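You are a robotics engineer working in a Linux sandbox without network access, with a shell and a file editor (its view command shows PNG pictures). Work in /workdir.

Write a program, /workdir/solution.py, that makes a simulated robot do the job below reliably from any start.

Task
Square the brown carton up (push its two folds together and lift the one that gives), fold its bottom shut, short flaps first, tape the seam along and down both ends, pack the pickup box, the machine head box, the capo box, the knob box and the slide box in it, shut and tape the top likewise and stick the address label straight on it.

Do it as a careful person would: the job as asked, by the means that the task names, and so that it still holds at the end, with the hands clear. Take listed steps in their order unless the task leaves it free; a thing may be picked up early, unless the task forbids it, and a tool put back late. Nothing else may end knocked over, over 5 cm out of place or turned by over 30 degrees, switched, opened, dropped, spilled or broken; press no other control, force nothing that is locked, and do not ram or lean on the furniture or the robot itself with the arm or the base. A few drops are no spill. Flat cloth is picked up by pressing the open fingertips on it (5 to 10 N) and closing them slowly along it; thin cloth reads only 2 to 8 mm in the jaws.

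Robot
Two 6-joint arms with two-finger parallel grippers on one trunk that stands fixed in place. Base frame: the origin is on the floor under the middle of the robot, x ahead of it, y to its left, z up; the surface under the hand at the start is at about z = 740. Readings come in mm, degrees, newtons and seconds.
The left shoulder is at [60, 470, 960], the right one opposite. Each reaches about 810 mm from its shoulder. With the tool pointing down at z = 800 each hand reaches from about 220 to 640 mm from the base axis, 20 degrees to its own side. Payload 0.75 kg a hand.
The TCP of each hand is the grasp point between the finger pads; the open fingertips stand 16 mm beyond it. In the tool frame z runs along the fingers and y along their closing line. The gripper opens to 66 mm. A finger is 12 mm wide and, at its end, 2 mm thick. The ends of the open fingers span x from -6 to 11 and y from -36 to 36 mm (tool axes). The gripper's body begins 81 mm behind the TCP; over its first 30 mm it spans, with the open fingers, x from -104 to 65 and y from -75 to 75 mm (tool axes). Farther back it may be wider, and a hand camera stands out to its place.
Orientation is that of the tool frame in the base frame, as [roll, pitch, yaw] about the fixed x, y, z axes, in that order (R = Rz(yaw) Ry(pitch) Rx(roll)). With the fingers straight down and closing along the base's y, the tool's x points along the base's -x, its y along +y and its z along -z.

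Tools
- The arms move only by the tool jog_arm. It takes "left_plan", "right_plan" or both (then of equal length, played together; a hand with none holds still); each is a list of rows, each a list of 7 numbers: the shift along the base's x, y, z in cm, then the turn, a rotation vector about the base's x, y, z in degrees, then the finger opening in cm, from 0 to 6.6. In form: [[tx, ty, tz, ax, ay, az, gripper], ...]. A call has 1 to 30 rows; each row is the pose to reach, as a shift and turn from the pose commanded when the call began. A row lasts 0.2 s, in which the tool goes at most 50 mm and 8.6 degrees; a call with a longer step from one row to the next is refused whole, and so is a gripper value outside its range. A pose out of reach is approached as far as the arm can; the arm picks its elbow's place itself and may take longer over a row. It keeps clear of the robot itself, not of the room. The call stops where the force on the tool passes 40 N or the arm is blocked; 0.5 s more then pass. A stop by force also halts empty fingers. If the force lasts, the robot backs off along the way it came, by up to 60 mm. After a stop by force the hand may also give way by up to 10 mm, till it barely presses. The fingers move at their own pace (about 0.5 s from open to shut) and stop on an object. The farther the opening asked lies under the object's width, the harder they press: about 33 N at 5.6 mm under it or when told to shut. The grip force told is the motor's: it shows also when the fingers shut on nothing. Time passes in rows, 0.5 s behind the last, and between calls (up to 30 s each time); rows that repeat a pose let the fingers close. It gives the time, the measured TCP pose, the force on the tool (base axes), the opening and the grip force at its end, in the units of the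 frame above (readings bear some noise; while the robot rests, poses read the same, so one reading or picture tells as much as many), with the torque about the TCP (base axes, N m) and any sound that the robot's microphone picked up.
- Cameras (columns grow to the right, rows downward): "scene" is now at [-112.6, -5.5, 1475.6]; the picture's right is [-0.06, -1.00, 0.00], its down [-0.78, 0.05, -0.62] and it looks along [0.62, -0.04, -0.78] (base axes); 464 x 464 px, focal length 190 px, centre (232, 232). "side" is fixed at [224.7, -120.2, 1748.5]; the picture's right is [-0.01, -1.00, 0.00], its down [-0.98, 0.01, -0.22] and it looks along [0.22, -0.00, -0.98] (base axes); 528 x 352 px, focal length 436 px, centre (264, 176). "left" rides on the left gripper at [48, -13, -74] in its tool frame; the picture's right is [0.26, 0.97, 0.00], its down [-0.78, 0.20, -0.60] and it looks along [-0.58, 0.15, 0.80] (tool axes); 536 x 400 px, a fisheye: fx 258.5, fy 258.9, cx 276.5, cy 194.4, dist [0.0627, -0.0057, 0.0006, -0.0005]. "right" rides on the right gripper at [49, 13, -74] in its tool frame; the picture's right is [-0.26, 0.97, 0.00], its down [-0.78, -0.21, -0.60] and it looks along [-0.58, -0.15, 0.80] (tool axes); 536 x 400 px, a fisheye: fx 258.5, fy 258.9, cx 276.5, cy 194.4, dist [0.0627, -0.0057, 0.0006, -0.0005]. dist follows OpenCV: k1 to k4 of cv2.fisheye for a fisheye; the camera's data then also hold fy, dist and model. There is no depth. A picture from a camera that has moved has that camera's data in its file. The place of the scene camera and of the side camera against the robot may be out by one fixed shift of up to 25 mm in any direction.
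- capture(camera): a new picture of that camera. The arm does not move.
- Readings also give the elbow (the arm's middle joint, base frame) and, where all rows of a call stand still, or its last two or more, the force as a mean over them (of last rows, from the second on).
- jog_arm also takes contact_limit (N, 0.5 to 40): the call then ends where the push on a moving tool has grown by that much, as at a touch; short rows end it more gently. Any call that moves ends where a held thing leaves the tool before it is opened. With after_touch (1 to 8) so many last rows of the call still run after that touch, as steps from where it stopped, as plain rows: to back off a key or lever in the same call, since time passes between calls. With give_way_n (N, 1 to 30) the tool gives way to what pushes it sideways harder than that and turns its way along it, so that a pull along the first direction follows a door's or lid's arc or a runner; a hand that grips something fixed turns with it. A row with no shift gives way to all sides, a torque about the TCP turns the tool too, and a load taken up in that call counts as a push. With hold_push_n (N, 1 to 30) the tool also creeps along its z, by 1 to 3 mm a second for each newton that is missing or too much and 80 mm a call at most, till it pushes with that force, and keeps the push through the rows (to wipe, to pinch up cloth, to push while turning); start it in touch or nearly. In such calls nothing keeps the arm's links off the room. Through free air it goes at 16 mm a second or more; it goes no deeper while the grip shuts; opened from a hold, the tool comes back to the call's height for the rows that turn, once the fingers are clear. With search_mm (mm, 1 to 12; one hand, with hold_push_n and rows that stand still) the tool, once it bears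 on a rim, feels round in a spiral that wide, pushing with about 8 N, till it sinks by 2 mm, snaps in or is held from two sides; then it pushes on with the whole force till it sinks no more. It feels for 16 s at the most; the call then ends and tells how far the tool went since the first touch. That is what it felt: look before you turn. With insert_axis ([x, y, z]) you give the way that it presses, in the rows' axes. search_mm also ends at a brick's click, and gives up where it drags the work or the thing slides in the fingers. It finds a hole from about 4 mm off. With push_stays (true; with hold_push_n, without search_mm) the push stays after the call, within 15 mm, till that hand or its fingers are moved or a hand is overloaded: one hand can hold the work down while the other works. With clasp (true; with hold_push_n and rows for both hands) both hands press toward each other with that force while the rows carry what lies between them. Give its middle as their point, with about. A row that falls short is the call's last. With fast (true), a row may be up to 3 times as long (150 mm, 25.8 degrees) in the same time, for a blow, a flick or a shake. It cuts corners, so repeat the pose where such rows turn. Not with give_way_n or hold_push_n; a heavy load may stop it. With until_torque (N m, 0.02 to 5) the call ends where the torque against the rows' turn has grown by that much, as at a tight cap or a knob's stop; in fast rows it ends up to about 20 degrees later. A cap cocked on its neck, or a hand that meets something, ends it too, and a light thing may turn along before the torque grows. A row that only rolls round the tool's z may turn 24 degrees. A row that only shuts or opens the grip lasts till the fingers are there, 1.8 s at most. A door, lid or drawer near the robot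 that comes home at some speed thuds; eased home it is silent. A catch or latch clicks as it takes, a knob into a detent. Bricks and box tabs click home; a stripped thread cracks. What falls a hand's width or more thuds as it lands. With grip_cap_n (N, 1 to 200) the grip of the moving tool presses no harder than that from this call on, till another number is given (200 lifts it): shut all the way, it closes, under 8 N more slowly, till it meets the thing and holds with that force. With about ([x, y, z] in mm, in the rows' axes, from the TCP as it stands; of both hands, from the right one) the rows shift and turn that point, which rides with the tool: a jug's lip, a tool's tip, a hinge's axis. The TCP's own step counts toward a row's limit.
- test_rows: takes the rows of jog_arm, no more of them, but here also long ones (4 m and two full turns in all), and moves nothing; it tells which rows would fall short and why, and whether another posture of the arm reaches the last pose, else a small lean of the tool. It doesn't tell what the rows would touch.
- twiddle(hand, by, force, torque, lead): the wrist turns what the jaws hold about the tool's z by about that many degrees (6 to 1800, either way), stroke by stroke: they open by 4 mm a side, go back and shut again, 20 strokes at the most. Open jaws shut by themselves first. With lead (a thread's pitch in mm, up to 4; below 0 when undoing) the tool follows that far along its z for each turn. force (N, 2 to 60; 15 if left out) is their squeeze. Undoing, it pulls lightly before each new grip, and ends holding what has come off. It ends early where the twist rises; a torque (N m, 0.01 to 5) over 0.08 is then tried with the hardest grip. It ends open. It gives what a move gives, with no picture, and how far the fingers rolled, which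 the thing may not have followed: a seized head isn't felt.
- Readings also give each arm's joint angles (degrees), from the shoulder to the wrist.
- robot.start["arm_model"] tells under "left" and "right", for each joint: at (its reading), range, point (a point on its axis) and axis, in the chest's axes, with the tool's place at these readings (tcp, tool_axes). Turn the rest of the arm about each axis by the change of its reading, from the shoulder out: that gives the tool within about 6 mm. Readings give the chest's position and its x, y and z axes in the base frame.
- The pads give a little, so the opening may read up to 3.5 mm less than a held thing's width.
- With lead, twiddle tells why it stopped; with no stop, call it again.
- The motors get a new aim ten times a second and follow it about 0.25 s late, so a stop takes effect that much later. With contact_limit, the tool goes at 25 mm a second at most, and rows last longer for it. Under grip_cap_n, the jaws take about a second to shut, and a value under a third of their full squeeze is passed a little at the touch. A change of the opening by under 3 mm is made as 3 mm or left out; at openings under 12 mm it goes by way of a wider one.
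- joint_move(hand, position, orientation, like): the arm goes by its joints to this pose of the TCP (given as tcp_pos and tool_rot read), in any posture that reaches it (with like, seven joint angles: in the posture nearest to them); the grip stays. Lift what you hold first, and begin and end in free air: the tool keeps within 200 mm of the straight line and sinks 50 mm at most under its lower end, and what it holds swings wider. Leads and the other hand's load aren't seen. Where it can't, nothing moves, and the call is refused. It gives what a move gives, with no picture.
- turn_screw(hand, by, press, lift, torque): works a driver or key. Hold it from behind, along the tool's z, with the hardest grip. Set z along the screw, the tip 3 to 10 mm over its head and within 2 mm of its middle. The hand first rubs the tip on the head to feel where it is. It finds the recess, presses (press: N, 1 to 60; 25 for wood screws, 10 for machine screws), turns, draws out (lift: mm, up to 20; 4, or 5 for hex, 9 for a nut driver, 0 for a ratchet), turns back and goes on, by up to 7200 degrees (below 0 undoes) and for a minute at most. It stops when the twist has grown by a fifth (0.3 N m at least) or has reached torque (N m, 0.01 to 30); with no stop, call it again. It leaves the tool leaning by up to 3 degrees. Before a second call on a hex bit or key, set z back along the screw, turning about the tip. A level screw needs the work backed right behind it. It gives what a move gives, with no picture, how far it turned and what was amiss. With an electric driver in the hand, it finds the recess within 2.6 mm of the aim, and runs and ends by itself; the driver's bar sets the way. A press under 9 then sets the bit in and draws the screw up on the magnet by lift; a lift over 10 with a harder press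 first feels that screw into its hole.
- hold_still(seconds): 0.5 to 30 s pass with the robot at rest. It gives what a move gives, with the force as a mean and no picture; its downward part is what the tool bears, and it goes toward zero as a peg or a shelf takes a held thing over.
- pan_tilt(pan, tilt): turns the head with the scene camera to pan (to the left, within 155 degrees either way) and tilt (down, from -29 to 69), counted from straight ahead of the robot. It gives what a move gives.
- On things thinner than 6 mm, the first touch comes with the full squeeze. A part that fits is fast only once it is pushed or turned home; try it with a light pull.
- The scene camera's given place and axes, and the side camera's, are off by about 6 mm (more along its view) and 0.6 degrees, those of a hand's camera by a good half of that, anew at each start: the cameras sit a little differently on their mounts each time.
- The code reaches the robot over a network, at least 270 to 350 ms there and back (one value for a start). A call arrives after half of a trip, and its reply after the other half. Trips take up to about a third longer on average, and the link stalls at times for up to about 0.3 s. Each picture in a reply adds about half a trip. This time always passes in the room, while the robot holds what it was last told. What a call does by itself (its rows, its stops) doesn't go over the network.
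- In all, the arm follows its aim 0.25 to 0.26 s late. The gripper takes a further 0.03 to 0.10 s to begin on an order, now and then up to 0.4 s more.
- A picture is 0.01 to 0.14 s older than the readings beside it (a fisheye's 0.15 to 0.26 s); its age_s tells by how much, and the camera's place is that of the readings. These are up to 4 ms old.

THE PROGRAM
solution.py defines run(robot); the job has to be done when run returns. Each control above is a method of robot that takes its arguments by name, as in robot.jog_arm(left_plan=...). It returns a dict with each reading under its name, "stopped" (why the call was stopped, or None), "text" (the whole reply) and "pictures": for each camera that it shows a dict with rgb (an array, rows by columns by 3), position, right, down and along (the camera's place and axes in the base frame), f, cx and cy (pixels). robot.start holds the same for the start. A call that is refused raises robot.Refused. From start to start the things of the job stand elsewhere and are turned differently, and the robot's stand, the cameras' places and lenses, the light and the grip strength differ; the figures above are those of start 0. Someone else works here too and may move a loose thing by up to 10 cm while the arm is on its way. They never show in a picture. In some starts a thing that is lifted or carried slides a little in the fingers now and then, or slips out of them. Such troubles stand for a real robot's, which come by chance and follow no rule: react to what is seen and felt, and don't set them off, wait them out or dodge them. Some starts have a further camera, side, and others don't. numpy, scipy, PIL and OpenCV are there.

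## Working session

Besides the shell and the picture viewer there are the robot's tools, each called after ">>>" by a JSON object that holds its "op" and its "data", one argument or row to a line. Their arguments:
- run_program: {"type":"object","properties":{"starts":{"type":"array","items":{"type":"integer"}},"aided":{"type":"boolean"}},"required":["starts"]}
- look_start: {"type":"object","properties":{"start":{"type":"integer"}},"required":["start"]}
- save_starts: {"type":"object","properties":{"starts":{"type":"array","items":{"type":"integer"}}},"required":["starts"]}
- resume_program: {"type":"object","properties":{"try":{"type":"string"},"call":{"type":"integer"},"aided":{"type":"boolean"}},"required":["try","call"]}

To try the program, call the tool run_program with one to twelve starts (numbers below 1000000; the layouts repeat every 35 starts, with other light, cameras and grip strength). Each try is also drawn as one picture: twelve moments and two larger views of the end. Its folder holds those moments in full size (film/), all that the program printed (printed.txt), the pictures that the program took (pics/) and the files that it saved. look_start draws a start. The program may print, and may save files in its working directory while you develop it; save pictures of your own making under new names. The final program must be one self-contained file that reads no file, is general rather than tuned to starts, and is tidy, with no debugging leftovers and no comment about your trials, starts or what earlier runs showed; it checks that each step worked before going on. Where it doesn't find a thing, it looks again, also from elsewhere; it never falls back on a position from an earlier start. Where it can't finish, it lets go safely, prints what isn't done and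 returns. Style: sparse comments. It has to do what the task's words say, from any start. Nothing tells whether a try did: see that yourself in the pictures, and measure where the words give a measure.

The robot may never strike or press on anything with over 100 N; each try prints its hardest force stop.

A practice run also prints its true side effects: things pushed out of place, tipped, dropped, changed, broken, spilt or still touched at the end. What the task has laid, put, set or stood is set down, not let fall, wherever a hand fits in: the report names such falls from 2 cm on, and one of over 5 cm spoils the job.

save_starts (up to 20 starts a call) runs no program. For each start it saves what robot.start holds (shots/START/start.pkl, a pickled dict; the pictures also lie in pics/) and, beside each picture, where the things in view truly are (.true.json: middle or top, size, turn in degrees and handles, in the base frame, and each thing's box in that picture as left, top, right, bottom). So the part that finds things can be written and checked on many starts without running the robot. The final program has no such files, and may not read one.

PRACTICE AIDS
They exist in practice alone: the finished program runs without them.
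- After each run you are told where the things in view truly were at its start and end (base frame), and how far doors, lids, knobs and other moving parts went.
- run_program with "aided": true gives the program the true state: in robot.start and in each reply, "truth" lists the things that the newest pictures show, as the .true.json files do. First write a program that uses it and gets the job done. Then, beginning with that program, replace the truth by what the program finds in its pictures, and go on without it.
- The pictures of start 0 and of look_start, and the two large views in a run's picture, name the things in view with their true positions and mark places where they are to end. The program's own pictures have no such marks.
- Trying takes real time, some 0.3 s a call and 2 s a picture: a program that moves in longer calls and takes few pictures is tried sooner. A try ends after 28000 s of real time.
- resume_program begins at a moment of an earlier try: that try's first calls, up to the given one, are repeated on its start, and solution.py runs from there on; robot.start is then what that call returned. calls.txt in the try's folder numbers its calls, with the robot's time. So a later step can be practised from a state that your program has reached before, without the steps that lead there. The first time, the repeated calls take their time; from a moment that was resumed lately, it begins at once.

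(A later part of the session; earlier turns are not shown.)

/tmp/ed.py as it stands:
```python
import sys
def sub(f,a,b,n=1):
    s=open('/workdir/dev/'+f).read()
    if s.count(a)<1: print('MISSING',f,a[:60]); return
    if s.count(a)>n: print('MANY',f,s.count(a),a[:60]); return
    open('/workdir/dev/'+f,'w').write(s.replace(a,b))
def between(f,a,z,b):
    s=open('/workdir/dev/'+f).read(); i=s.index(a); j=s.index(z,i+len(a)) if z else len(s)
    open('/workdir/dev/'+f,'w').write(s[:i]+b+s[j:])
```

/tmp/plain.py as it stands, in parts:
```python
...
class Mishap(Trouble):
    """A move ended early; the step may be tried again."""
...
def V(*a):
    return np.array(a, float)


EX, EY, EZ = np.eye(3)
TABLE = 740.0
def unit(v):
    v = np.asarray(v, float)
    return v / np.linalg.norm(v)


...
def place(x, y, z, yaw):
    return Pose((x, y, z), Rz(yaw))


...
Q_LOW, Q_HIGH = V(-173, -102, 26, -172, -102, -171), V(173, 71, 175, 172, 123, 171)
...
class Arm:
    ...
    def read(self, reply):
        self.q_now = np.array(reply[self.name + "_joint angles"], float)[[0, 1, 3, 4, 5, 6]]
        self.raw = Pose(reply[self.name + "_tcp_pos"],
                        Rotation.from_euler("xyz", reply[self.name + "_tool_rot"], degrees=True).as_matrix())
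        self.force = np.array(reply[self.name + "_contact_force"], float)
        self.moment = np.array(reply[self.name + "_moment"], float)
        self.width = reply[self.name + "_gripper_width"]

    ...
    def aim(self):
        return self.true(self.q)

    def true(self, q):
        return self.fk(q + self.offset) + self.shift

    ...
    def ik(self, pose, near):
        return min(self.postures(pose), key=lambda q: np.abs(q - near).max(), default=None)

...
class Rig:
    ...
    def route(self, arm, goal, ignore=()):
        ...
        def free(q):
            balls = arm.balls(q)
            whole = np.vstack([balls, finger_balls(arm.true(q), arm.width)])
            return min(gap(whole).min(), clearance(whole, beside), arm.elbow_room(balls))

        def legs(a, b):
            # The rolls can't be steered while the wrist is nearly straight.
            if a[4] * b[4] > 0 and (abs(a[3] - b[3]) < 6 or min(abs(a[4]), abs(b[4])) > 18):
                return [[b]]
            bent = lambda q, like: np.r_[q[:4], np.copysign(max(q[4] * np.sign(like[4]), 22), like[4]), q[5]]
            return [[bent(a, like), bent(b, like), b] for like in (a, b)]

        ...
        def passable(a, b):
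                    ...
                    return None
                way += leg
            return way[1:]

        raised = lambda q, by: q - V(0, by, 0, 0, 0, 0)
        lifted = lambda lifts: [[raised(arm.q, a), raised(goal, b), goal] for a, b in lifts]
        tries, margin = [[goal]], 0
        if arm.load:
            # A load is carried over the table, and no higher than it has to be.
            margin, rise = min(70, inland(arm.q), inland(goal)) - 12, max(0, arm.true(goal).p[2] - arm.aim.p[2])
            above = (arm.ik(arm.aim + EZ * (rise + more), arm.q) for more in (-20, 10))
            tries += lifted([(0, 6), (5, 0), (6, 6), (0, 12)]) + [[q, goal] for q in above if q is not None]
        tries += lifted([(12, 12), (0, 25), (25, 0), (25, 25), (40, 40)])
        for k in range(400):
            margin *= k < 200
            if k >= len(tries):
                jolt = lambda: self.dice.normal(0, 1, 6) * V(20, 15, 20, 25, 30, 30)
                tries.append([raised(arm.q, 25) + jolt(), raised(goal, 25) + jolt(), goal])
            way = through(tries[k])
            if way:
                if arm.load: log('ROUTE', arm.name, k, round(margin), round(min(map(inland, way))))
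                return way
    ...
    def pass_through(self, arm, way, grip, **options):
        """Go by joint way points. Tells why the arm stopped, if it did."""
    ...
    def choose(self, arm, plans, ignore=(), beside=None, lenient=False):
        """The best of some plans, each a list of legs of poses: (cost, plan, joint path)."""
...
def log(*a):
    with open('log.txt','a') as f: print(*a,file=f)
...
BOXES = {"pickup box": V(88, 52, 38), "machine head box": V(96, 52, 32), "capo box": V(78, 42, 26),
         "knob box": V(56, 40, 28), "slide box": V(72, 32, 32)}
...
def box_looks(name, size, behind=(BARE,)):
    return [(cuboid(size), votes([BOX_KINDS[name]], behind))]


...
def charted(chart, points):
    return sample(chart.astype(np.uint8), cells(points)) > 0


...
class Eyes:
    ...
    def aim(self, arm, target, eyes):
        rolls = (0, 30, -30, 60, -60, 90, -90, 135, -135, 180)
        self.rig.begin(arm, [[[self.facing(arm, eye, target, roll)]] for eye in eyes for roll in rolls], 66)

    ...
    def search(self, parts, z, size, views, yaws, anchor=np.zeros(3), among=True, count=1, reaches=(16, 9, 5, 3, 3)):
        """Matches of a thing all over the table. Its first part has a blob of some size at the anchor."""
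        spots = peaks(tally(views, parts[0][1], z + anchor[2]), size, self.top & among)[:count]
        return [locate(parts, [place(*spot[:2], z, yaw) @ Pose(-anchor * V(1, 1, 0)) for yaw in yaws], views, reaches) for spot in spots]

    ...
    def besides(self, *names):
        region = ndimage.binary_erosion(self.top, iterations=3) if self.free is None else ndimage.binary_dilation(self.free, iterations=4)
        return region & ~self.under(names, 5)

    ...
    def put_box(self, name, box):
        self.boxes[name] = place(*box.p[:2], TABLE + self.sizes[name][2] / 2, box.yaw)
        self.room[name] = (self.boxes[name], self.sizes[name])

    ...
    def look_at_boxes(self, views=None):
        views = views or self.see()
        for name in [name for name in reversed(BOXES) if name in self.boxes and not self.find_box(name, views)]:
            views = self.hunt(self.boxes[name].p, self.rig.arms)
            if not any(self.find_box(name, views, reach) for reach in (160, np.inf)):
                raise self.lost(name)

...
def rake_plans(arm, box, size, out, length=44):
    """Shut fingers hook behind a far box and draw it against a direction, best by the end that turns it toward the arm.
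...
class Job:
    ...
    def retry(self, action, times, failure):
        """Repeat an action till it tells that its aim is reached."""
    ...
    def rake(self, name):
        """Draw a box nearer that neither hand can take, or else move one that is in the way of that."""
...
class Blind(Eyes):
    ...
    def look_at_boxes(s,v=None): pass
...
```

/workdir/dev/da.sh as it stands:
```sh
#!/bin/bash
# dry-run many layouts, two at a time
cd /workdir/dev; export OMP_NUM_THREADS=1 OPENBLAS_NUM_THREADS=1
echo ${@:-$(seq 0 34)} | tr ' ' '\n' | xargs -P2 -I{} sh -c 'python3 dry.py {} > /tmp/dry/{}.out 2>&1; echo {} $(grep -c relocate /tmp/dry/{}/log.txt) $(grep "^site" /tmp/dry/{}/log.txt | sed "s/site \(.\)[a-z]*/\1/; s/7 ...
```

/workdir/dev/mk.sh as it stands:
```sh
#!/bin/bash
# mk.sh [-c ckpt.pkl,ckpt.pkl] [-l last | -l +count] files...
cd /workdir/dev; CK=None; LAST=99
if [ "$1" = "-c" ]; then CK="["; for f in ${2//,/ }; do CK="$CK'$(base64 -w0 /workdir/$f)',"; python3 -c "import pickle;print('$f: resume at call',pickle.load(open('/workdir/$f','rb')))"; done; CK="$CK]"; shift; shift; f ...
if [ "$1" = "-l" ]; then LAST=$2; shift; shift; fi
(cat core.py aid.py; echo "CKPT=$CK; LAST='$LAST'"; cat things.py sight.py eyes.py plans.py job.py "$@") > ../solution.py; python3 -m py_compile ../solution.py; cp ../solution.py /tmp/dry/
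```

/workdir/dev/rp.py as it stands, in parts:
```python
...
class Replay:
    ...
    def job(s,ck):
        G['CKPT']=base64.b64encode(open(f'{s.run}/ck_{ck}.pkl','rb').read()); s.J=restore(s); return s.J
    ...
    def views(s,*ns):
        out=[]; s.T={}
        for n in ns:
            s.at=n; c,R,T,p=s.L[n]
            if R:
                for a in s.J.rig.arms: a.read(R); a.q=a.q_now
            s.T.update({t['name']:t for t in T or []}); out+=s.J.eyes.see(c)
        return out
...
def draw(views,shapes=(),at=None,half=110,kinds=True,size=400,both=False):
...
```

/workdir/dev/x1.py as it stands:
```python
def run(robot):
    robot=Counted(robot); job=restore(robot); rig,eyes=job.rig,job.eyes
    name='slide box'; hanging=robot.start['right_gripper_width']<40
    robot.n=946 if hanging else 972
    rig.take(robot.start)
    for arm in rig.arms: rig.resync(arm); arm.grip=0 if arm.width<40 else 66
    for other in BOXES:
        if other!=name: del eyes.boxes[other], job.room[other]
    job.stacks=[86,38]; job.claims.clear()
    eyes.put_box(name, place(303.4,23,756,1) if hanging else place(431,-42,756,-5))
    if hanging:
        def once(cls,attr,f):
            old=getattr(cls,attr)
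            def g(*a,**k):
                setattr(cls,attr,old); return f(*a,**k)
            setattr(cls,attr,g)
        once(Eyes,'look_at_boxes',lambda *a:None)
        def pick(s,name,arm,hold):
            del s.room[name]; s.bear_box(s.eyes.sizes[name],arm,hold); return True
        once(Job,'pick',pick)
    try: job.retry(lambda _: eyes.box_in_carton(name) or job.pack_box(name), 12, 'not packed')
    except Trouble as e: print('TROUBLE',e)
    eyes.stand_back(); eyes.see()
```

>>> {"op": "resume_program", "data": {
  "try": "120_start179",
  "call": 972,
  "aided": true
}}

```text
start 179: the program ran to its end; ended at 2093 s after 195 calls; force stops 0; side effects: none; picture: runs/122_start179/film.png
truly, at the start (base frame, mm): brown carton middle [480.0, -215.0, 742.0], turned -81.0 degrees; pickup box middle [352.0, 203.0, 759.0], turned 32.0 degrees; brown carton inside top [436.0, -222.0, 823.0], turned -81.0 degrees; machine head box middle [473.0, 198.0, 756.0], turned -23.0 degrees; capo box middle [355.0, 30.0, 753.0], turned -7.0 degrees; knob box middle [429.0, -33.0, 754.0], turned 178.0 degrees; slide box middle [665.0, -127.0, 756.0], turned -1.0 degrees; address label middle [584.0, 133.0, 815.0], turned -90.0 degrees; brown carton front bottom flap middle [390.0, -229.0, 742.0], turned to 0.0 degrees (shut 90.0, open 0.0); brown carton left bottom flap middle [388.0, -189.0, 748.0], turned to 0.0 degrees (shut 90.0, open 0.0); brown carton back bottom flap middle [415.0, -387.0, 751.0], turned to 0.0 degrees (shut 90.0, open 0.0); brown carton left wall middle [474.0, -175.0, 748.0], turned to 2.0 degrees (shut 90.0, open 0.0); brown carton back wall middle [505.0, -373.0, 751.0], turned to 178.0 degrees (shut 90.0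, open 0.0); brown carton front top flap middle [571.0, -201.0, 742.0], turned to 0.0 degrees (shut 90.0, open 0.0); brown carton left top flap middle [561.0, -162.0, 748.0], turned to 0.0 degrees (shut 90.0, open 0.0); brown carton back top flap middle [595.0, -359.0, 751.0], turned to 0.0 degrees (shut 90.0, open 0.0)
truly, at the end (base frame, mm): brown carton middle [428.0, -131.0, 792.0], turned -51.0 degrees; pickup box middle [401.0, -229.0, 766.0], turned -51.0 degrees; brown carton inside top [365.0, -182.0, 748.0], turned -51.0 degrees; machine head box middle [331.0, -137.0, 763.0], turned 128.0 degrees; capo box middle [329.0, -138.0, 792.0], turned -51.0 degrees; knob box middle [336.0, -144.0, 819.0], turned 129.0 degrees; slide box middle [353.0, 70.0, 756.0], turned 174.0 degrees; address label middle [584.0, 133.0, 815.0], turned -90.0 degrees; brown carton right top flap middle [444.0, -280.0, 880.0], turned to 0.0 degrees (shut 90.0, open 0.0); brown carton back top flap middle [296.0, -247.0, 882.0], turned to -17.6 degrees (shut 90.0, open 0.0); brown carton right wall middle [443.0, -280.0, 792.0], turned to 87.6 degrees (shut 90.0, open 0.0); brown carton left top flap middle [290.0, -90.0, 880.0], turned to 0.0 degrees (shut 90.0, open 0.0); brown carton front top flap middle [436.0, -125.0, 882.0], turned to -14.2 degrees (shut 90.0, open 0.0); label feeder middle [610.0, 133.0, 777.0], turned -90.0 degrees; red tape gun middle [498.0, -594.0, 769.0], turned 14.0 degrees; brown carton back wall middle [305.0, -239.0, 792.0], turned to 92.4 degrees (shut 90.0, open 0.0)
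truly, parts that move: brown carton front bottom flap turns from 90 (shut) to 0 (open) degrees: 0 at the start, -3.9 to 90.4 on the way, 90 at the end; brown carton left bottom flap turns from 90 (shut) to 0 (open) degrees: 0 at the start, -0.1 to 93.3 on the way, 89.7 at the end; brown carton back bottom flap turns from 90 (shut) to 0 (open) degrees: 0 at the start, -2.3 to 90.3 on the way, 90 at the end; brown carton left wall turns from 90 (shut) to 0 (open) degrees: 2 at the start, 2 to 92.2 on the way, 87.6 at the end; brown carton back wall turns from 90 (shut) to 0 (open) degrees: 178 at the start, 87.8 to 178 on the way, 92.4 at the end; brown carton front top flap turns from 90 (shut) to 0 (open) degrees: 0 at the start, -44.1 to 5.7 on the way, -14.2 at the end; brown carton left top flap turns from 90 (shut) to 0 (open) degrees: 0 at the start, 0 to 0 on the way, 0 at the end; brown carton back top flap turns from 90 (shut) to 0 (open) degrees: 0 at the start, -40.2 to 3.8 on the way, -17.6 at the end
trying again: the slide box isn't to be seen
trying again: the slide box isn't to be seen
trying again: the slide box isn't to be seen
trying again: the slide box isn't to be seen
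trying again: the slide box isn't to be seen
trying again: the slide box isn't to be seen
trying again: the slide box isn't to be seen
trying again: the slide box isn't to be seen
trying again: the slide box isn't to be seen
trying again: the slide box isn't to be seen
trying again: the slide box isn't to be seen
trying again: the slide box isn't to be seen
TROUBLE not packed
```

```bash
cd /workdir && cut -c1-170 runs/121_start185/log.txt | sed 's/| C\[.*//' | grep -v "^TEXT" | head -40; echo; cut -c1-170 runs/122_start179/log.txt | sed 's/| C\[.*//' | grep -v "^TEXT\|begin aim" | head -24; cat /tmp/da.out; grep -h ROUTE /tmp/dry/{9,10,4,0,5,14,24,26}/log.txt | awk '{print $2,($3>20?"random":$3)}' | sort | uniq -c
```

```text
begin set_down right 0.0 [0] 1 [ 37.   12.2  91.7  -0.5  74.1 -88.6]
ROUTE right 0 58 124
RESYNC right True [ 0.6  0.7 -0.9]
  see slide box #952 50/0 [ 389.3 -216.3  914.5] -52 err[-2.7 -0.3 -0.5] -2.4 [46.3 79. ]
CARRY the slide box has swung round in the fingers 31.1
begin set_down right 0.0 [0] 1 [ 37.   12.2  91.7  -0.5  74.1 -88.6]
ROUTE right 0 58 124
  see slide box #957 51/0 [ 388.7 -216.9  914.4] -53 err[-3.3 -0.9 -0.6] -2.7 [46.3 78.1]
CARRY the slide box has swung round in the fingers 31.1
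begin set_down right 0.0 [0] 1 [ 37.   12.2  91.7  -0.5  74.1 -88.6]
ROUTE right 0 58 124
  see slide box #962 51/0 [ 388.8 -218.   916.1] 130 err[-3.2 -1.   0.1] 0.4 [61.7 99.6]
CARRY the slide box has swung round in the fingers 31.1
begin set_down right 9.0 [0] 1 [  64.7   46.1   60.    -0.5   71.9 -116.1]
ROUTE right 7 17 29
  see slide box #970 47/3 [292.2  20.6 795.9] -0 err[-6.8 -0.4  7.9] -1.4 [33.3 52.1]
over #974 r e[ 0.9 -1.3 -1. ] F[-1.3  2.7  1.4] w31  
down #975 r e[-3.3  0.5  7.2] F[-0.9  2.1 -0.8] w31  
  see slide box #981 47/3 [309.7  24.6 756. ] 1 err[-2.3 -0.4  0. ] 0.3 [72. 32. 32.]
begin pick right 11.0 [0] 1 [  64.1   46.2   57.    -0.5   74.9 -116.9]
  see slide box #985 50/1 [309.1  24.6 756. ] 1 err[-2.9 -0.4  0. ] -0.2 [72. 32. 32.]
  see slide box #989 47/0 [309.1  25.1 756. ] 0 err[-2.9  0.1  0. ] -0.6 [72. 32. 32.]
gripped slide box #991 r e[ 0.6 -0.2 -0.5] F[-1.5  3.3 11. ] w31  
begin set_down right 0.6 [0] 1 [ 37.   12.2  91.7  -0.5  74.1 -88.6]
ROUTE right 6 23 35
  see slide box #997 35/1 [ 396.4 -227.6  952.4] -54 err[-2.6 -0.6 -1.6] -0.4 [1.6 0.3]
  see carton #1001 120/8 [ 367.7 -213.3  842.6] -51 S skew 93(87.6) flaps [ -1.  -1. -15. -16.]([0.5, -0.0, -16.0, -16.4]) err[ 3.1 -6.3] 0.2
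over #1002 r e[ 1.2 -0.1 -0. ] F[-0.6  1.6  1.3] w31  
down #1003 r e[1.3 0.5 3.2] F[-1.1 -0.4  8.1] w31  
begin aim right 1.0 [0] 20 [ -23.5   -9.3  100.    31.4  101.4 -104.2]

  see slide box #976 0/92 [431. -42. 756.] -5 err[  78. -112.    0.] 1.0 [72. 32. 32.]
RESYNC right True [-0.9  2.3  2.5]
  see slide box #992 0/108 [431. -42. 756.] -5 err[  78. -112.    0.] 1.0 [72. 32. 32.]
  see slide box #992 0/108 [431. -42. 756.] -5 err[  78. -112.    0.] 1.0 [72. 32. 32.]
MISHAP the slide box isn't to be seen
  see slide box #996 0/56 [431. -42. 756.] -5 err[  78. -112.    0.] 1.0 [72. 32. 32.]
  see slide box #1008 0/126 [431. -42. 756.] -5 err[  78. -112.    0.] 1.0 [72. 32. 32.]
  see slide box #1008 0/126 [431. -42. 756.] -5 err[  78. -112.    0.] 1.0 [72. 32. 32.]
MISHAP the slide box isn't to be seen
  see slide box #1012 0/57 [431. -42. 756.] -5 err[  78. -112.    0.] 1.0 [72. 32. 32.]
  see slide box #1024 0/132 [431. -42. 756.] -5 err[  78. -112.    0.] 1.0 [72. 32. 32.]
  see slide box #1024 0/132 [431. -42. 756.] -5 err[  78. -112.    0.] 1.0 [72. 32. 32.]
MISHAP the slide box isn't to be seen
  see slide box #1028 0/53 [431. -42. 756.] -5 err[  78. -112.    0.] 1.0 [72. 32. 32.]
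  see slide box #1040 0/105 [431. -42. 756.] -5 err[  78. -112.    0.] 1.0 [72. 32. 32.]
  see slide box #1040 0/105 [431. -42. 756.] -5 err[  78. -112.    0.] 1.0 [72. 32. 32.]
MISHAP the slide box isn't to be seen
  see slide box #1044 0/58 [431. -42. 756.] -5 err[  78. -112.    0.] 1.0 [72. 32. 32.]
  see slide box #1056 0/122 [431. -42. 756.] -5 err[  78. -112.    0.] 1.0 [72. 32. 32.]
  see slide box #1056 0/122 [431. -42. 756.] -5 err[  78. -112.    0.] 1.0 [72. 32. 32.]
MISHAP the slide box isn't to be seen
  see slide box #1060 0/56 [431. -42. 756.] -5 err[  78. -112.    0.] 1.0 [72. 32. 32.]
  see slide box #1070 0/123 [431. -42. 756.] -5 err[  78. -112.    0.] 1.0 [72. 32. 32.]
  see slide box #1070 0/123 [431. -42. 756.] -5 err[  78. -112.    0.] 1.0 [72. 32. 32.]
10 10 s 15 [ 378 -182 ] -52 144 l 10 [ 452 -170 ] -66 86 f 25 [ 450 -190 ] -88 49 dry ok, clock 1297
9 11 s 17 [ 378 -182 ] -52 146 l 10 [ 452 -170 ] -66 96 f 36 [ 390 -175 ] -91 42 dry ok, clock 1341
0 10 s 16 [ 378 -182 ] -52 127 l 15 [ 452 -185 ] -66 73 f 46 [ 390 -190 ] -96 50 dry ok, clock 1359
4 10 s 15 [ 378 -182 ] -52 180 l 10 [ 452 -170 ] -66 135 f 32 [450 -85 ] -88 32 dry ok, clock 1315
14 10 s 15 [ 378 -182 ] -52 147 l 11 [ 452 -170 ] -66 133 f 39 [410 -25 ] -96 26 dry ok, clock 1318
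5 11 s 15 [ 378 -182 ] -52 112 l 10 [ 452 -170 ] -66 55 f 36 [ 410 -190 ] -90 23 dry ok, clock 1317
24 10 s 15 [ 378 -182 ] -52 100 l 11 [ 452 -170 ] -66 89 f 74 [390 20 ] -96 49 dry ok, clock 1378
26 13 s 15 [ 378 -182 ] -52 42 l 29 [ 422 -200 ] -66 28 f 93 [ 370 -250 ] -96 12 dry ok, clock 1423
31 10 s 15 [ 378 -182 ] -52 100 l 10 [ 452 -170 ] -66 55 f 66 [ 370 -190 ] -100 14 dry ok, clock 1355
28 6 s 16 [ 378 -182 ] -52 64 l 23 [ 452 -170 ] -66 48 f 79 [ 350 -235 ] -104 28 dry ok, clock 1272
33 10 s 16 [ 378 -182 ] -52 83 l 13 [ 452 -170 ] -66 74 f 53 [390 5 ] -96 23 dry ok, clock 1343
34 9 s 15 [ 378 -182 ] -52 107 l 18 [ 452 -185 ] -66 93 f 55 [ 370 -190 ] -104 60 dry ok, clock 1341
     45 left 0
     10 left 1
      2 left 2
      8 left 3
      1 left 4
      1 left 9
      3 left random
     31 right 0
     10 right 1
      1 right 10
      3 right 2
      7 right 3
      1 right 4
      1 right 5
      1 right 6
     26 right 7
      3 right 8
      3 right 9
     16 right random
```

```bash
cd /workdir && cp runs/120_start179/ck_9.pkl runs/122_start179/ && cat > /tmp/e3.py <<'EOF'
exec(open('/workdir/dev/rp.py').read())
R=Replay('122_start179'); J=R.job(9); E=J.eyes
ns=[n for n in sorted(R.L) if 977<=n<=992]; print([(n,R.L[n][0]) for n in ns]); views=R.views(*ns)
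name='slide box'; size=BOXES[name]; print(R.T[name])
print(charted(E.free,V(353,70,0)[None,None]), charted(E.besides('feeder','gun'),V(353,70,0)[None,None]), J.room['feeder'][0].p)
ms=E.search(box_looks(name,size),TABLE+size[2]/2,size[0],views,range(0,180,30),EZ*size[2]/4,E.besides('feeder','gun'),3)
for m in ms: print(m.thing.p,round(m.thing.yaw),round(m.met),round(m.missed))
draw(views,at=V(353,70,756),half=160,both=True,size=240)
EOF
python3 /tmp/e3.py
```

```text
[(983, 'left'), (987, 'right'), (989, 'scene'), (990, 'side'), (991, 'left'), (992, 'right')]
{'name': 'slide box', 'centre': [353.0, 70.0, 756.0], 'size': [72.0, 32.0, 32.0], 'yaw': 174.0, 'tilt': 0, 'foot_top_z': [740.0, 772.0]}
[[ True]] [[ True]] [597.9 130.3 778. ]
[352.1  70.2 756. ] -6 103 1
[ 325. -160.  756.] 0 0 0
[ 330. -165.  756.] 0 0 0
```

View /workdir/v/a.png

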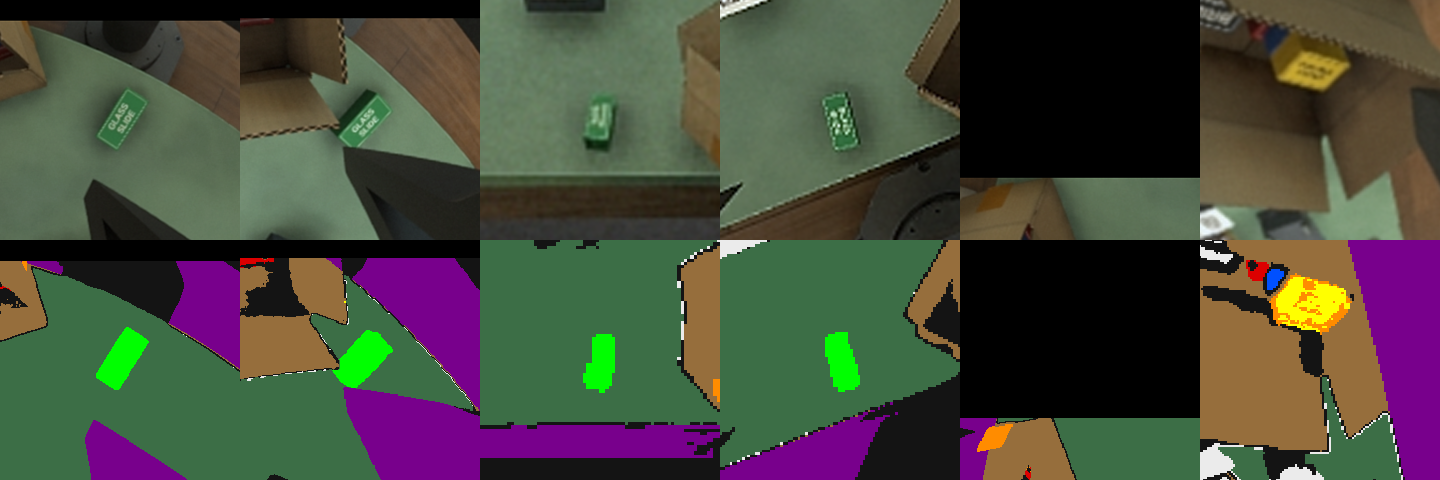

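```bash
cd /workdir && python3 - <<'EOF'
s=open('/workdir/dev/x1.py').read()
s=s.replace("    try: job.retry(","""    eyes.put_box(name, place(353,70,756,-5)); left=job.left
    for _ in range(4):
        eyes.look_at_boxes(); box=eyes.boxes[name]; d=box.p-V(431,-42,756)
        if np.linalg.norm(d)<12: break
        out=unit(d); plans=rake_plans(left, box, BOXES[name], out, min(44, np.linalg.norm(d)-24))[-24:]
        cost,plan,_=rig.choose(left, plans, ("table",name), lenient=True)
        if plan is None: break
        job.rakes=lambda name: [(0,left,out,plan)]
        job.rake(name)
    del job.rakes; job.spoilt=[]; log('NOW')
    try: job.retry(""")
open('/workdir/dev/x1.py','w').write(s)
EOF
bash dev/mk.sh -c runs/120_start179/ck_9.pkl stub.py x1.py; cp /tmp/plain.py /tmp/dry/solution.py;  grep -h -B1 "ROUTE [a-z]* \([2-9][0-9]\|1[2-9]\|[0-9][0-9][0-9]\) " /tmp/dry/{9,10,4,0,5,14,24,26,28,31,33,34}/log.txt | grep -v "^--" | paste - - | cut -c1-130
```

```text
runs/120_start179/ck_9.pkl: resume at call 603
begin set_down right 1.1 [0] 1 [ 36.8  15.1  87.7  -0.   77.2 -91.2]	ROUTE right 191 43 87
begin set_down right 2.1 [0] 1 [47.4 16.1 86.1  0.  77.7 99.4]	ROUTE right 75 43 48
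begin set_down right 2.3 [0] 1 [ 64.5  50.8  56.3  15.7  48.4 -33.4]	ROUTE right 27 43 55
begin set_down left 20.0 [0] 1 [ 62.4  40.3  71.1  -0.   68.6 152.4]	ROUTE left 24 43 55
begin set_down right 2.1 [0] 1 [47.4 16.1 86.1  0.  77.7 99.4]	ROUTE right 193 43 48
begin set_down right 10.2 [0] 1 [ 62.3  59.4  44.3  26.2  42.7 -41.8]	ROUTE right 27 58 85
begin set_down right 1.1 [0] 1 [ 36.8  15.1  87.7  -0.   77.2 -91.2]	ROUTE right 167 43 87
begin set_down right 2.1 [0] 1 [47.4 16.1 86.1  0.  77.7 99.4]	ROUTE right 75 43 48
begin set_down right 1.1 [0] 1 [ 36.8  15.1  87.7  -0.   77.2 -91.2]	ROUTE right 191 43 87
begin set_down right 2.1 [0] 1 [47.4 16.1 86.1  0.  77.7 99.4]	ROUTE right 75 43 48
begin set_down right 5.9 [0] 1 [ 69.   55.5  52.1 -10.6  33.2  15.8]	ROUTE right 47 58 82
begin set_down right 1.1 [0] 1 [ 36.8  15.1  87.7  -0.   77.2 -91.2]	ROUTE right 128 43 87
begin set_down left 18.3 [0] 1 [ 62.4  40.3  71.1  -0.   68.6 152.4]	ROUTE left 40 43 55
begin set_down right 2.1 [0] 1 [47.4 16.1 86.1  0.  77.7 99.4]	ROUTE right 38 43 48
begin set_down right 2.1 [0] 1 [47.4 16.1 86.1  0.  77.7 99.4]	ROUTE right 202 0 98
begin set_down right 1.1 [0] 1 [ 36.8  15.1  87.7  -0.   77.2 -91.2]	ROUTE right 191 43 87
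begin set_down right 2.1 [0] 1 [47.4 16.1 86.1  0.  77.7 99.4]	ROUTE right 75 43 48
begin set_down left 1.8 [0] 1 [ 59.6  32.8  86.2   9.3  49.2 144.3]	ROUTE left 38 43 55
begin set_down right 2.1 [0] 1 [47.4 16.1 86.1  0.  77.7 99.4]	ROUTE right 202 0 98
begin set_down left 16.6 [0] 1 [ 62.4  40.3  71.1  -0.   68.6 152.4]	ROUTE left 42 43 55
begin set_down right 2.1 [0] 1 [47.4 16.1 86.1  0.  77.7 99.4]	ROUTE right 216 0 2
begin set_down left 4.2 [0] 1 [ 59.6  32.8  86.2   9.3  49.2 144.3]	ROUTE left 45 43 55
begin set_down right 1.1 [0] 1 [ 36.8  15.1  87.7  -0.   77.2 -91.2]	ROUTE right 191 43 87
begin set_down right 2.1 [0] 1 [47.4 16.1 86.1  0.  77.7 99.4]	ROUTE right 75 43 48
begin set_down right 1.1 [0] 1 [ 36.8  15.1  87.7  -0.   77.2 -91.2]	ROUTE right 191 43 87
begin set_down right 2.1 [0] 1 [47.4 16.1 86.1  0.  77.7 99.4]	ROUTE right 75 43 48
begin set_down left 0.6 [0] 1 [  52.5   25.8  109.7 -113.9  -25.3   85.8]	ROUTE left 21 43 55
begin set_down right 9.5 [0] 1 [ 65.5  58.9  45.2  24.   41.  -37.8]	ROUTE right 47 43 55
begin set_down right 1.1 [0] 1 [ 36.8  15.1  87.7  -0.   77.2 -91.2]	ROUTE right 128 43 87
begin set_down right 2.1 [0] 1 [47.4 16.1 86.1  0.  77.7 99.4]	ROUTE right 75 43 48
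```

>>> {"op": "resume_program", "data": {
  "try": "120_start179",
  "call": 972,
  "aided": true
}}

```text
start 179: the program ran to its end; ended at 2020 s after 186 calls; force stops 0; side effects: none; picture: runs/123_start179/film.png
truly, at the start (base frame, mm): brown carton middle [480.0, -215.0, 742.0], turned -81.0 degrees; pickup box middle [352.0, 203.0, 759.0], turned 32.0 degrees; brown carton inside top [436.0, -222.0, 823.0], turned -81.0 degrees; machine head box middle [473.0, 198.0, 756.0], turned -23.0 degrees; capo box middle [355.0, 30.0, 753.0], turned -7.0 degrees; knob box middle [429.0, -33.0, 754.0], turned 178.0 degrees; slide box middle [665.0, -127.0, 756.0], turned -1.0 degrees; address label middle [584.0, 133.0, 815.0], turned -90.0 degrees; brown carton front bottom flap middle [390.0, -229.0, 742.0], turned to 0.0 degrees (shut 90.0, open 0.0); brown carton left bottom flap middle [388.0, -189.0, 748.0], turned to 0.0 degrees (shut 90.0, open 0.0); brown carton back bottom flap middle [415.0, -387.0, 751.0], turned to 0.0 degrees (shut 90.0, open 0.0); brown carton left wall middle [474.0, -175.0, 748.0], turned to 2.0 degrees (shut 90.0, open 0.0); brown carton back wall middle [505.0, -373.0, 751.0], turned to 178.0 degrees (shut 90.0, open 0.0); brown carton front top flap middle [571.0, -201.0, 742.0], turned to 0.0 degrees (shut 90.0, open 0.0); brown carton left top flap middle [561.0, -162.0, 748.0], turned to 0.0 degrees (shut 90.0, open 0.0); brown carton back top flap middle [595.0, -359.0, 751.0], turned to 0.0 degrees (shut 90.0, open 0.0)
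truly, at the end (base frame, mm): brown carton middle [428.0, -131.0, 792.0], turned -51.0 degrees; pickup box middle [401.0, -229.0, 766.0], turned -51.0 degrees; brown carton inside top [365.0, -182.0, 748.0], turned -51.0 degrees; machine head box middle [331.0, -137.0, 763.0], turned 128.0 degrees; capo box middle [329.0, -138.0, 792.0], turned -51.0 degrees; knob box middle [336.0, -144.0, 819.0], turned 129.0 degrees; slide box middle [394.0, -219.0, 801.0], turned -51.0 degrees; address label middle [584.0, 133.0, 815.0], turned -90.0 degrees; brown carton right top flap middle [444.0, -280.0, 880.0], turned to 0.0 degrees (shut 90.0, open 0.0); brown carton back top flap middle [296.0, -247.0, 882.0], turned to -17.6 degrees (shut 90.0, open 0.0); brown carton left top flap middle [290.0, -90.0, 880.0], turned to 0.0 degrees (shut 90.0, open 0.0); brown carton front top flap middle [436.0, -125.0, 882.0], turned to -14.2 degrees (shut 90.0, open 0.0); brown carton right wall middle [443.0, -280.0, 792.0], turned to 87.6 degrees (shut 90.0, open 0.0); brown carton left wall middle [290.0, -90.0, 792.0], turned to 87.6 degrees (shut 90.0, open 0.0); red tape gun middle [498.0, -594.0, 769.0], turned 14.0 degrees; brown carton back wall middle [305.0, -239.0, 792.0], turned to 92.4 degrees (shut 90.0, open 0.0)
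truly, parts that move: brown carton front bottom flap turns from 90 (shut) to 0 (open) degrees: 0 at the start, 0 to 90 on the way, 90 at the end; brown carton left bottom flap turns from 90 (shut) to 0 (open) degrees: 0 at the start, 0 to 89.7 on the way, 89.7 at the end; brown carton back bottom flap turns from 90 (shut) to 0 (open) degrees: 0 at the start, 0 to 90 on the way, 90 at the end; brown carton left wall turns from 90 (shut) to 0 (open) degrees: 2 at the start, 2 to 87.6 on the way, 87.6 at the end; brown carton back wall turns from 90 (shut) to 0 (open) degrees: 178 at the start, 92.4 to 178 on the way, 92.4 at the end; brown carton front top flap turns from 90 (shut) to 0 (open) degrees: 0 at the start, -14.2 to 0 on the way, -14.2 at the end; brown carton left top flap turns from 90 (shut) to 0 (open) degrees: 0 at the start, 0 to 0 on the way, 0 at the end; brown carton back top flap turns from 90 (shut) to 0 (open) degrees: 0 at the start, -17.6 to 0 on the way, -17.6 at the end
```

```bash
cd /workdir && cut -c1-170 runs/123_start179/log.txt | sed 's/| C\[.*//' | grep -v "^TEXT\|begin aim\|begin rake" | head -48
```

```text
  see slide box #976 12/1 [352.2  72.1 756. ] -1 err[-0.8  2.1  0. ] 4.8 [72. 32. 32.]
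rake slide box left 0 [352.2  72.1 756. ] [-0.6  0.8  0. ] [343.1  73.9 774.1]
  see slide box #981 48/1 [350.7  70.5 756. ] -6 err[-2.3  0.5  0. ] 0.2 [72. 32. 32.]
raking #987 l e[ 6.8 -0.5 15. ] F[-1.8 -0.2 11.9] w0  
  see slide box #992 38/4 [358.5  86.  756. ] -3 err[-1.5 -1.   0. ] 1.6 [72. 32. 32.]
rake slide box left 0 [358.5  86.  756. ] [-0.5  0.9  0. ] [349.6  86.9 774.9]
  see slide box #996 64/4 [359.   87.3 756. ] -4 err[-1.   0.3  0. ] 0.7 [72. 32. 32.]
raking #1001 l e[ 6.9  2.6 14.4] F[-2.2  0.2 15. ] w0  
  see slide box #1006 37/2 [364.5 106.2 756. ] -4 err[-0.5 -0.8  0. ] 0.7 [72. 32. 32.]
rake slide box left 0 [364.5 106.2 756. ] [-0.4  0.9  0. ] [356.1 106.2 775.9]
  see slide box #1010 57/2 [363.6 107.8 756. ] -5 err[-1.4  0.8  0. ] -0.0 [72. 32. 32.]
raking #1014 l e[ 8.1 -1.5 14. ] F[-8.1  1.1 16.6] w0  
  see slide box #1019 70/6 [392.   45.6 756. ] -5 err[-2.   0.6  0. ] -0.3 [72. 32. 32.]
rake slide box left 0 [392.   45.6 756. ] [-0.4  0.9  0. ] [388.1  53.1 774.1]
  see slide box #1023 53/3 [392.   45.7 756. ] -6 err[-2.   0.7  0. ] -1.1 [72. 32. 32.]
raking #1028 l e[ 9.9  1.3 14.8] F[-2.8 -0.1 12.5] w0  
NOW
  see slide box #1033 24/1 [408.1  40.1 756. ] -3 err[-0.9  0.1  0. ] -0.6 [72. 32. 32.]
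relocate slide box left [408.1  40.1 756. ] [330.  25. 756.] 150.0
begin pick left 22.5 [0] 1 [47.6 60.6 31.1  8.2 98.9 43.8]
  see slide box #1040 82/2 [407.6  40.1 756. ] -3 err[-1.4  0.1  0. ] -0.8 [72. 32. 32.]
  see slide box #1046 90/1 [407.5  40.5 756. ] -3 err[-1.5  0.5  0. ] -0.8 [72. 32. 32.]
gripped slide box #1048 l e[-1.3  1.   0.5] F[-8.4 -0.3  1.8] w31  
begin set_down left 15.8 [0] 1 [  61.9   33.7   85.1  -11.2   50.3 -144.6]
ROUTE left 12 41 53
  see slide box #1057 46/3 [326.5  25.7 824.5] 151 err[-2.5 -0.3  0.5] -0.5 [3.5 0.5]
over #1060 l e[-0.1  0.9 -0.5] F[-4.7  0.9  0.3] w31  
down #1061 l e[1.4 1.5 4.4] F[-1.9 -1.5  6.5] w31  
  see slide box #1067 75/4 [333.4  23.2 756. ] 150 err[-1.6  0.2  0. ] -0.9 [72. 32. 32.]
begin pick right 20.4 [0] 1 [ 65.5  51.   48.4 -10.5  81.3 -85.4]
RESYNC right True [-4.4  4.1  2. ]
  see slide box #1075 72/3 [333.8  23.4 756. ] 150 err[-1.2  0.4  0. ] -1.0 [72. 32. 32.]
  see slide box #1082 50/0 [420.4  13.2 756. ] 150 err[-0.6  0.2  0. ] -0.2 [72. 32. 32.]
  see slide box #1087 74/0 [420.   12.6 756. ] 150 err[-1.  -0.4  0. ] -0.2 [72. 32. 32.]
relocate slide box left [420.   12.6 756. ] [330.  25. 756.] 150.0
begin pick left 1.4 [0] 1 [ 61.1  30.3 103.   96.6 -22.3 -78.9]
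  see slide box #1097 58/0 [420.1  13.  756. ] 149 err[-0.9  0.   0. ] -1.1 [72. 32. 32.]
  see slide box #1102 95/1 [420.4  13.1 756. ] 149 err[-0.6  0.1  0. ] -1.0 [72. 32. 32.]
gripped slide box #1104 l e[1.4 1.  1.8] F[-4.2 -0.4  4.2] w31  
begin set_down left 4.5 [0] 1 [ 72.4  26.3 115.1  87.6 -29.7 -59.6]
ROUTE left 29 15 27
  see slide box #1110 62/3 [329.5  26.2 820.6] 150 err[-0.5  0.2 -0.4] 0.1 [1.6 6.6]
over #1112 l e[ 0.7  0.7 -0.3] F[-3.2  0.9  1.6] w31  
down #1113 l e[3.5 2.7 1.8] F[-5.7  1.2  6.6] w31  
  see slide box #1119 73/1 [332.2  25.3 756. ] 150 err[-2.8  1.3  0. ] -1.1 [72. 32. 32.]
begin pick right 6.9 [0] 1 [ 68.6  53.   45.9 -18.4  83.8 -81.2]
  see slide box #1129 76/2 [334.   24.1 756. ] 150 err[-1.   0.1  0. ] -1.0 [72. 32. 32.]
  see slide box #1133 84/2 [334.2  24.5 756. ] 150 err[-0.8  0.5  0. ] -0.6 [72. 32. 32.]
```

```bash
cd /workdir && python3 - <<'EOF'
exec(open('/tmp/ed.py').read())
between('core.py','''            # A load is carried over the table, and no higher''','''        tries += lifted([(12, 12)''','''            # A load is carried over the table, and no higher than it has to be.
            margin, tools = min(70, inland(arm.q), inland(goal)) - 12, [(arm.true(q), q) for q in (arm.q, goal)]
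            level = lambda z: [arm.ik(tool + EZ * (z - tool.p[2]), q) for tool, q in tools]
            levels = (level(max(tool.p[2] for tool, _ in tools) + more) for more in (1, 25, 50, 80))
            tries += lifted([(0, 6), (5, 0), (6, 6)]) + [[a, b, goal] for a, b in levels if a is not None and b is not None]
''')
sub('core.py',"tries += lifted([(12, 12),","tries += lifted([(0, 12)] * (arm.load > 0) + [(12, 12),")
sub('core.py',"tries += lifted([(0, 12)] * (arm.load > 0) + [(12, 12),","tries += lifted([(12, 12),")
sub('core.py',"lifted([(0, 6), (5, 0), (6, 6)])","lifted([(0, 6), (5, 0), (6, 6), (0, 12)])")
EOF
sed -n '/    def route/,/finds no free way/p' dev/core.py | tail -26; bash dev/mk.sh stub.py; cp solution.py /tmp/plain.py; bash dev/da.sh 9 10 0 5; grep -h ROUTE /tmp/dry/{9,10,0,5}/log.txt | awk '{print $2,($3>20?"random":$3)}' | sort | uniq -c | paste -s; sed -n 226,235p dev/core.py; sed -n 263,268p dev/core.py
```

```text
                leg = next((leg for leg in legs(way[-1], stop) if all(map(passable, way[-1:] + leg, leg))), None)
                if leg is None:
                    return None
                way += leg
            return way[1:]

        raised = lambda q, by: q - V(0, by, 0, 0, 0, 0)
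        lifted = lambda lifts: [[raised(arm.q, a), raised(goal, b), goal] for a, b in lifts]
        tries, margin = [[goal]], 0
        if arm.load:
            # A load is carried over the table, and no higher than it has to be.
            margin, tools = min(70, inland(arm.q), inland(goal)) - 12, [(arm.true(q), q) for q in (arm.q, goal)]
            level = lambda z: [arm.ik(tool + EZ * (z - tool.p[2]), q) for tool, q in tools]
            levels = (level(max(tool.p[2] for tool, _ in tools) + more) for more in (1, 25, 50, 80))
            tries += lifted([(0, 6), (5, 0), (6, 6), (0, 12)]) + [[a, b, goal] for a, b in levels if a is not None and b is not None]
        tries += lifted([(12, 12), (0, 25), (25, 0), (25, 25), (40, 40)])
        for k in range(400):
            margin *= k < 200
            if k >= len(tries):
                jolt = lambda: self.dice.normal(0, 1, 6) * V(20, 15, 20, 25, 30, 30)
                tries.append([raised(arm.q, 25) + jolt(), raised(goal, 25) + jolt(), goal])
            way = through(tries[k])
            if way:
                if arm.load: log('ROUTE', arm.name, k, round(margin), round(min(map(inland, way))))
                return way
        raise Mishap(f"the {arm.name} arm finds no free way")
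10 10 s 15 [ 378 -182 ] -52 144 l 10 [ 452 -170 ] -66 86 f 25 [ 450 -190 ] -88 49 dry ok, clock 1295
9 11 s 17 [ 378 -182 ] -52 146 l 10 [ 452 -170 ] -66 96 f 36 [ 390 -175 ] -91 42 dry ok, clock 1341
0 10 s 16 [ 378 -182 ] -52 127 l 15 [ 452 -185 ] -66 73 f 46 [ 390 -190 ] -96 50 dry ok, clock 1359
5 11 s 15 [ 378 -182 ] -52 112 l 10 [ 452 -170 ] -66 55 f 36 [ 410 -190 ] -90 23 dry ok, clock 1317
     22 left 0	      6 left 1	      1 left 4	      1 left 5	      1 left 8	      1 left random	     20 right 0	      7 right 1	      1 right 2	      4 right 3	      1 right 6	      4 right 7	      7 right 8	      1 right 9	      9 right random
    def now(self):
        return self.true(self.q_now) @ self.fk(self.q_now).inv() @ self.raw

    @property
    def aim(self):
        return self.true(self.q)

    def true(self, q):
        return self.fk(q + self.offset) + self.shift

    def postures(self, pose):
        raw = pose - self.shift
        s = -self.side
        d = raw.p - raw.R[:, 2] * HAND - self.shoulder
        r, D = np.hypot(d[0], d[1]), np.linalg.norm(d)
        if D > UPPER + FORE - 1 or r < 60:
```

```bash
cd /workdir && cat dev/dry.py | tail -15; sed -i 's/^                if arm.load: log(.ROUTE.*/&\n                if arm.load and k > 13: log("WHYR", arm.q, goal, arm.aim.p, arm.true(goal).p, ends[0][1], ends[1][1], [[(round(min(free(a + (b - a) * t) for t in np.linspace(0, 1, 20))), round(min(inland(a + (b - a) * t) for t in np.linspace(0, 1, 20)))) for a, b in zip([arm.q] + s, s)] for s in tries[5:10]])/' dev/core.py && bash dev/mk.sh stub.py && bash dev/da.sh 10 0 && grep -h WHYR /tmp/dry/{10,0}/log.txt | cut -c1-420
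```

```text
            for r in plan:
                pose=G['Pose'](base.p+np.array(r[:3])*10,G['turn'](r[3:6])@base.R); d,an=prev.gap(pose)
                if (d>50 or an>8.6) and not kw.get('fast'): raise Refused(f'{h} step {d:.0f} {an:.1f}')
                prev=pose; s.set(a,pose,a.q)
            c=G['clearance'](*[b.balls(b.q) for b in s.arms.values()])
            if c<15: print('arms close',round(c),h,a.fk(a.q).p)
            s.last[h+'_gripper_width']=plan[-1][6]*10 or G.get('HELD',0)
        s.last['clock']+=0.9
        return s.out()
    def joint_move(s,hand,position,orientation,like=None):
        a=s.arms[hand]; s.set(a,G['Pose'](position,Rotation.from_euler('xyz',orientation,degrees=True).as_matrix()),np.array(like)[[0,1,3,4,5,6]] if like else a.q); return s.out()
    def hold_still(s,seconds): return s.out()
    def pan_tilt(s,**k): return s.out()
    def capture(s,camera): return {'pictures':{camera:start['pictures'][camera]},'truth':s.last['truth'],'text':'','stopped':None}
m=Mock(); M['run'](m); print('dry ok, clock',round(m.last['clock']))
0 10 s 16 [ 378 -182 ] -52 127 l 15 [ 452 -185 ] -66 73 f 46 [ 390 -190 ] -96 50 dry ok, clock 1359
10 10 s 15 [ 378 -182 ] -52 144 l 10 [ 452 -170 ] -66 86 f 25 [ 450 -190 ] -88 49 dry ok, clock 1295
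WHYR [ 36.1  60.5  36.2 151.8 -81.9 -91.2] [ 64.5  50.8  56.3  15.7  48.4 -33.4] [ 596.7 -193.9  845. ] [300.  126.2 839.1] 59.807450218718074 35.19462176966705 [[(60, 352), (-11, 55), (29, 55)], [(60, 352), (-20, 55), (6, 55)], [(60, 352), (-30, 55), (-13, 55)], [(60, 352), (-20, 60), (-13, 55)], [(60, 352), (-29, 51), (-15, 51)]]
WHYR [ 64.2  47.1  57.5  -0.   75.4 -25.9] [47.4 16.1 86.1  0.  77.7 99.4] [299.6  25.7 845. ] [ 353.4 -150.5  968. ] 17.577481670708103 -2.4855778199076823 [[(0, 55), (-1, 55), (-2, 108)], [(-4, 55), (23, 55), (-2, 108)], [(12, 55), (20, 60), (-2, 101)], [(18, 55), (-7, 55), (-2, 79)], [(12, 53), (-2, 53), (-2, 108)]]
WHYR [ 64.   46.3  59.   -0.   74.7 -26. ] [ 36.8  15.1  87.7  -0.   77.2 -91.2] [300.1  22.  845. ] [ 402.6 -213.5  968. ] 15.109264607452644 -5.485577819907228 [[(3, 55), (-4, 55), (-5, 158)], [(-1, 55), (20, 55), (-5, 158)], [(15, 55), (6, 60), (-5, 149)], [(15, 55), (-36, 55), (-5, 123)], [(15, 54), (-5, 54), (-5, 158)]]
WHYR [ 64.2  47.2  57.3  -0.   75.5 -25.8] [47.4 16.1 86.1  0.  77.7 99.4] [300.   25.9 845. ] [ 353.4 -150.5  968. ] 17.50416411579429 -2.4855778199076823 [[(0, 55), (-1, 55), (-2, 108)], [(-5, 55), (23, 55), (-2, 108)], [(11, 55), (20, 60), (-2, 101)], [(18, 55), (-7, 55), (-2, 79)], [(11, 54), (-2, 54), (-2, 108)]]
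```

```bash
cd /workdir && python3 - <<'EOF'
exec(open('/tmp/ed.py').read())
between('core.py','''        def passable(a, b):''','''    def pass_through(self''','''        def passable(a, b, wanted, margin):
            for t in np.linspace(0, 1, int(np.abs((b - a) * V(1, 1, 1, 0.5, 0.5, 0.3)).max() / 2.5) + 2)[1:]:
                q = a + (b - a) * t
                need = min(wanted, *(room - 3 + np.abs(q - end).max() / 2 for end, room in ends))
                if (np.any(q < np.minimum(Q_LOW, arm.q)) or np.any(q > np.maximum(Q_HIGH, arm.q))
                        or margin > 0 and inland(q) < margin or free(q) < need):
                    return False
            return True

        def through(stops, *needs):
            way = [arm.q]
            for stop in stops + [goal]:
                leg = next((leg for leg in legs(way[-1], stop) if all(passable(*ab, *needs) for ab in zip(way[-1:] + leg, leg))), None)
                if leg is None:
                    return None
                way += leg
            return way[1:]

        raised = lambda q, by: q - V(0, by, 0, 0, 0, 0)
        lifted = lambda *lifts: [[raised(arm.q, a), raised(goal, b)] for a, b in lifts]
        jolt = lambda: self.dice.normal(0, 1, 6) * V(20, 15, 20, 25, 30, 30)
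        wild = lambda count: ([raised(q, 25) + jolt() for q in (arm.q, goal)] for _ in range(count))
        high = lifted((12, 12), (0, 25), (25, 0), (25, 25), (40, 40))
        rounds = [([[]] + high, 20, 0), (wild(300), 20, 0)]
        if arm.load:
            # A load is carried over the table, and no higher than it has to be.
            margin, top = min(70, inland(arm.q), inland(goal)) - 12, max(arm.aim.p[2], arm.true(goal).p[2])
            levels = ([arm.ik(arm.true(q) + EZ * (top + more - arm.true(q).p[2]), q) for q in (arm.q, goal)] for more in (1, 25, 40, 55))
            low = [[]] + lifted((0, 6), (5, 0), (6, 6), (0, 12)) + [stops for stops in levels if all(q is not None for q in stops)]
            rounds = [(low + high, 20, margin), (low + high, 8, margin), (wild(200), 14, margin)] + rounds
        for ways, *needs in rounds:
            for k, stops in enumerate(ways):
                way = through(stops, *needs)
                if way:
                    if arm.load: log('ROUTE', arm.name, k, *map(round, needs), round(min(map(inland, way))))
                    return way
        raise Mishap(f"the {arm.name} arm finds no free way")

''')
EOF
cat dev/tidy.py | head -30; bash dev/mk.sh stub.py; cp solution.py /tmp/plain.py; bash dev/da.sh 9 10 0 5; grep -h ROUTE /tmp/dry/{9,10,0,5}/log.txt | awk '{print $2,$4,($5>0),$3}' | sort | uniq -c | paste -s
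```

```text
# builds the final program
import re,ast,sys
s=''.join(open('/workdir/dev/'+f).read() for f in 'head.py core.py things.py sight.py eyes.py plans.py job.py main.py'.split())
s=re.sub(r'^ *(log|note|check)\(.*\n','',s,flags=re.M); s=re.sub(r'^ *if DRY:.*\n','',s,flags=re.M)
s=s.replace(' and not DRY','').replace(' or DRY','').replace('4 if DRY else ','')
open('/workdir/solution.py','w').write(s)
t=ast.parse(s); assert not re.search(r'(?<![.\w])(DRY|HELD|log|note|explain|truth)\(|DRY',s)
names=[n.id for n in ast.walk(t) if isinstance(n,ast.Name) and isinstance(n.ctx,ast.Load)]+[n.attr for n in ast.walk(t) if isinstance(n,ast.Attribute) and isinstance(n.ctx,ast.Load)]
print('unused defs',[n.name for n in ast.walk(t) if isinstance(n,(ast.FunctionDef,ast.ClassDef)) and n.name not in names and not n.name.startswith('__')])
print('unused attrs',{n.attr for n in ast.walk(t) if isinstance(n,ast.Attribute) and isinstance(n.ctx,ast.Store)}-set(names))
for f in [t]+[n for n in ast.walk(t) if isinstance(n,ast.FunctionDef)]:
    L={n.id for n in ast.walk(f) if isinstance(n,ast.Name) and isinstance(n.ctx,ast.Load)}
    S={n.id for n in ast.walk(f) if isinstance(n,ast.Name) and isinstance(n.ctx,ast.Store)}|{n.name for n in ast.walk(f) if isinstance(n,ast.ExceptHandler) and n.name}|{a.arg for a in getattr(getattr(f,'args',None),'args',[])}
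    if S-L-{'_','self'}: print('unused in',getattr(f,'name','module'),S-L-{'_','self'})
print(len(s.split('\n')),'lines, longest',max(map(len,s.split('\n'))))
10 10 s 15 [ 378 -182 ] -52 144 l 10 [ 452 -170 ] -66 86 f 25 [ 450 -190 ] -88 49 dry ok, clock 1289
9 11 s 17 [ 378 -182 ] -52 146 l 10 [ 452 -170 ] -66 96 f 36 [ 390 -175 ] -91 42 dry ok, clock 1334
0 10 s 16 [ 378 -182 ] -52 127 l 15 [ 452 -185 ] -66 73 f 46 [ 390 -190 ] -96 50 dry ok, clock 1353
5 11 s 15 [ 378 -182 ] -52 112 l 10 [ 452 -170 ] -66 55 f 36 [ 410 -190 ] -90 23 dry ok, clock 1309
     22 left 20 1 0	      6 left 20 1 1	      1 left 20 1 4	      1 left 20 1 5	      1 left 8 1 1	      1 left 8 1 7	      1 right 14 1 13	      1 right 14 1 15	     20 right 20 1 0	      7 right 20 1 1	      1 right 20 1 2	      4 right 20 1 3	      1 right 20 1 6	      4 right 20 1 8	      8 right 20 1 9	      4 right 8 1 7	      3 right 8 1 9
```

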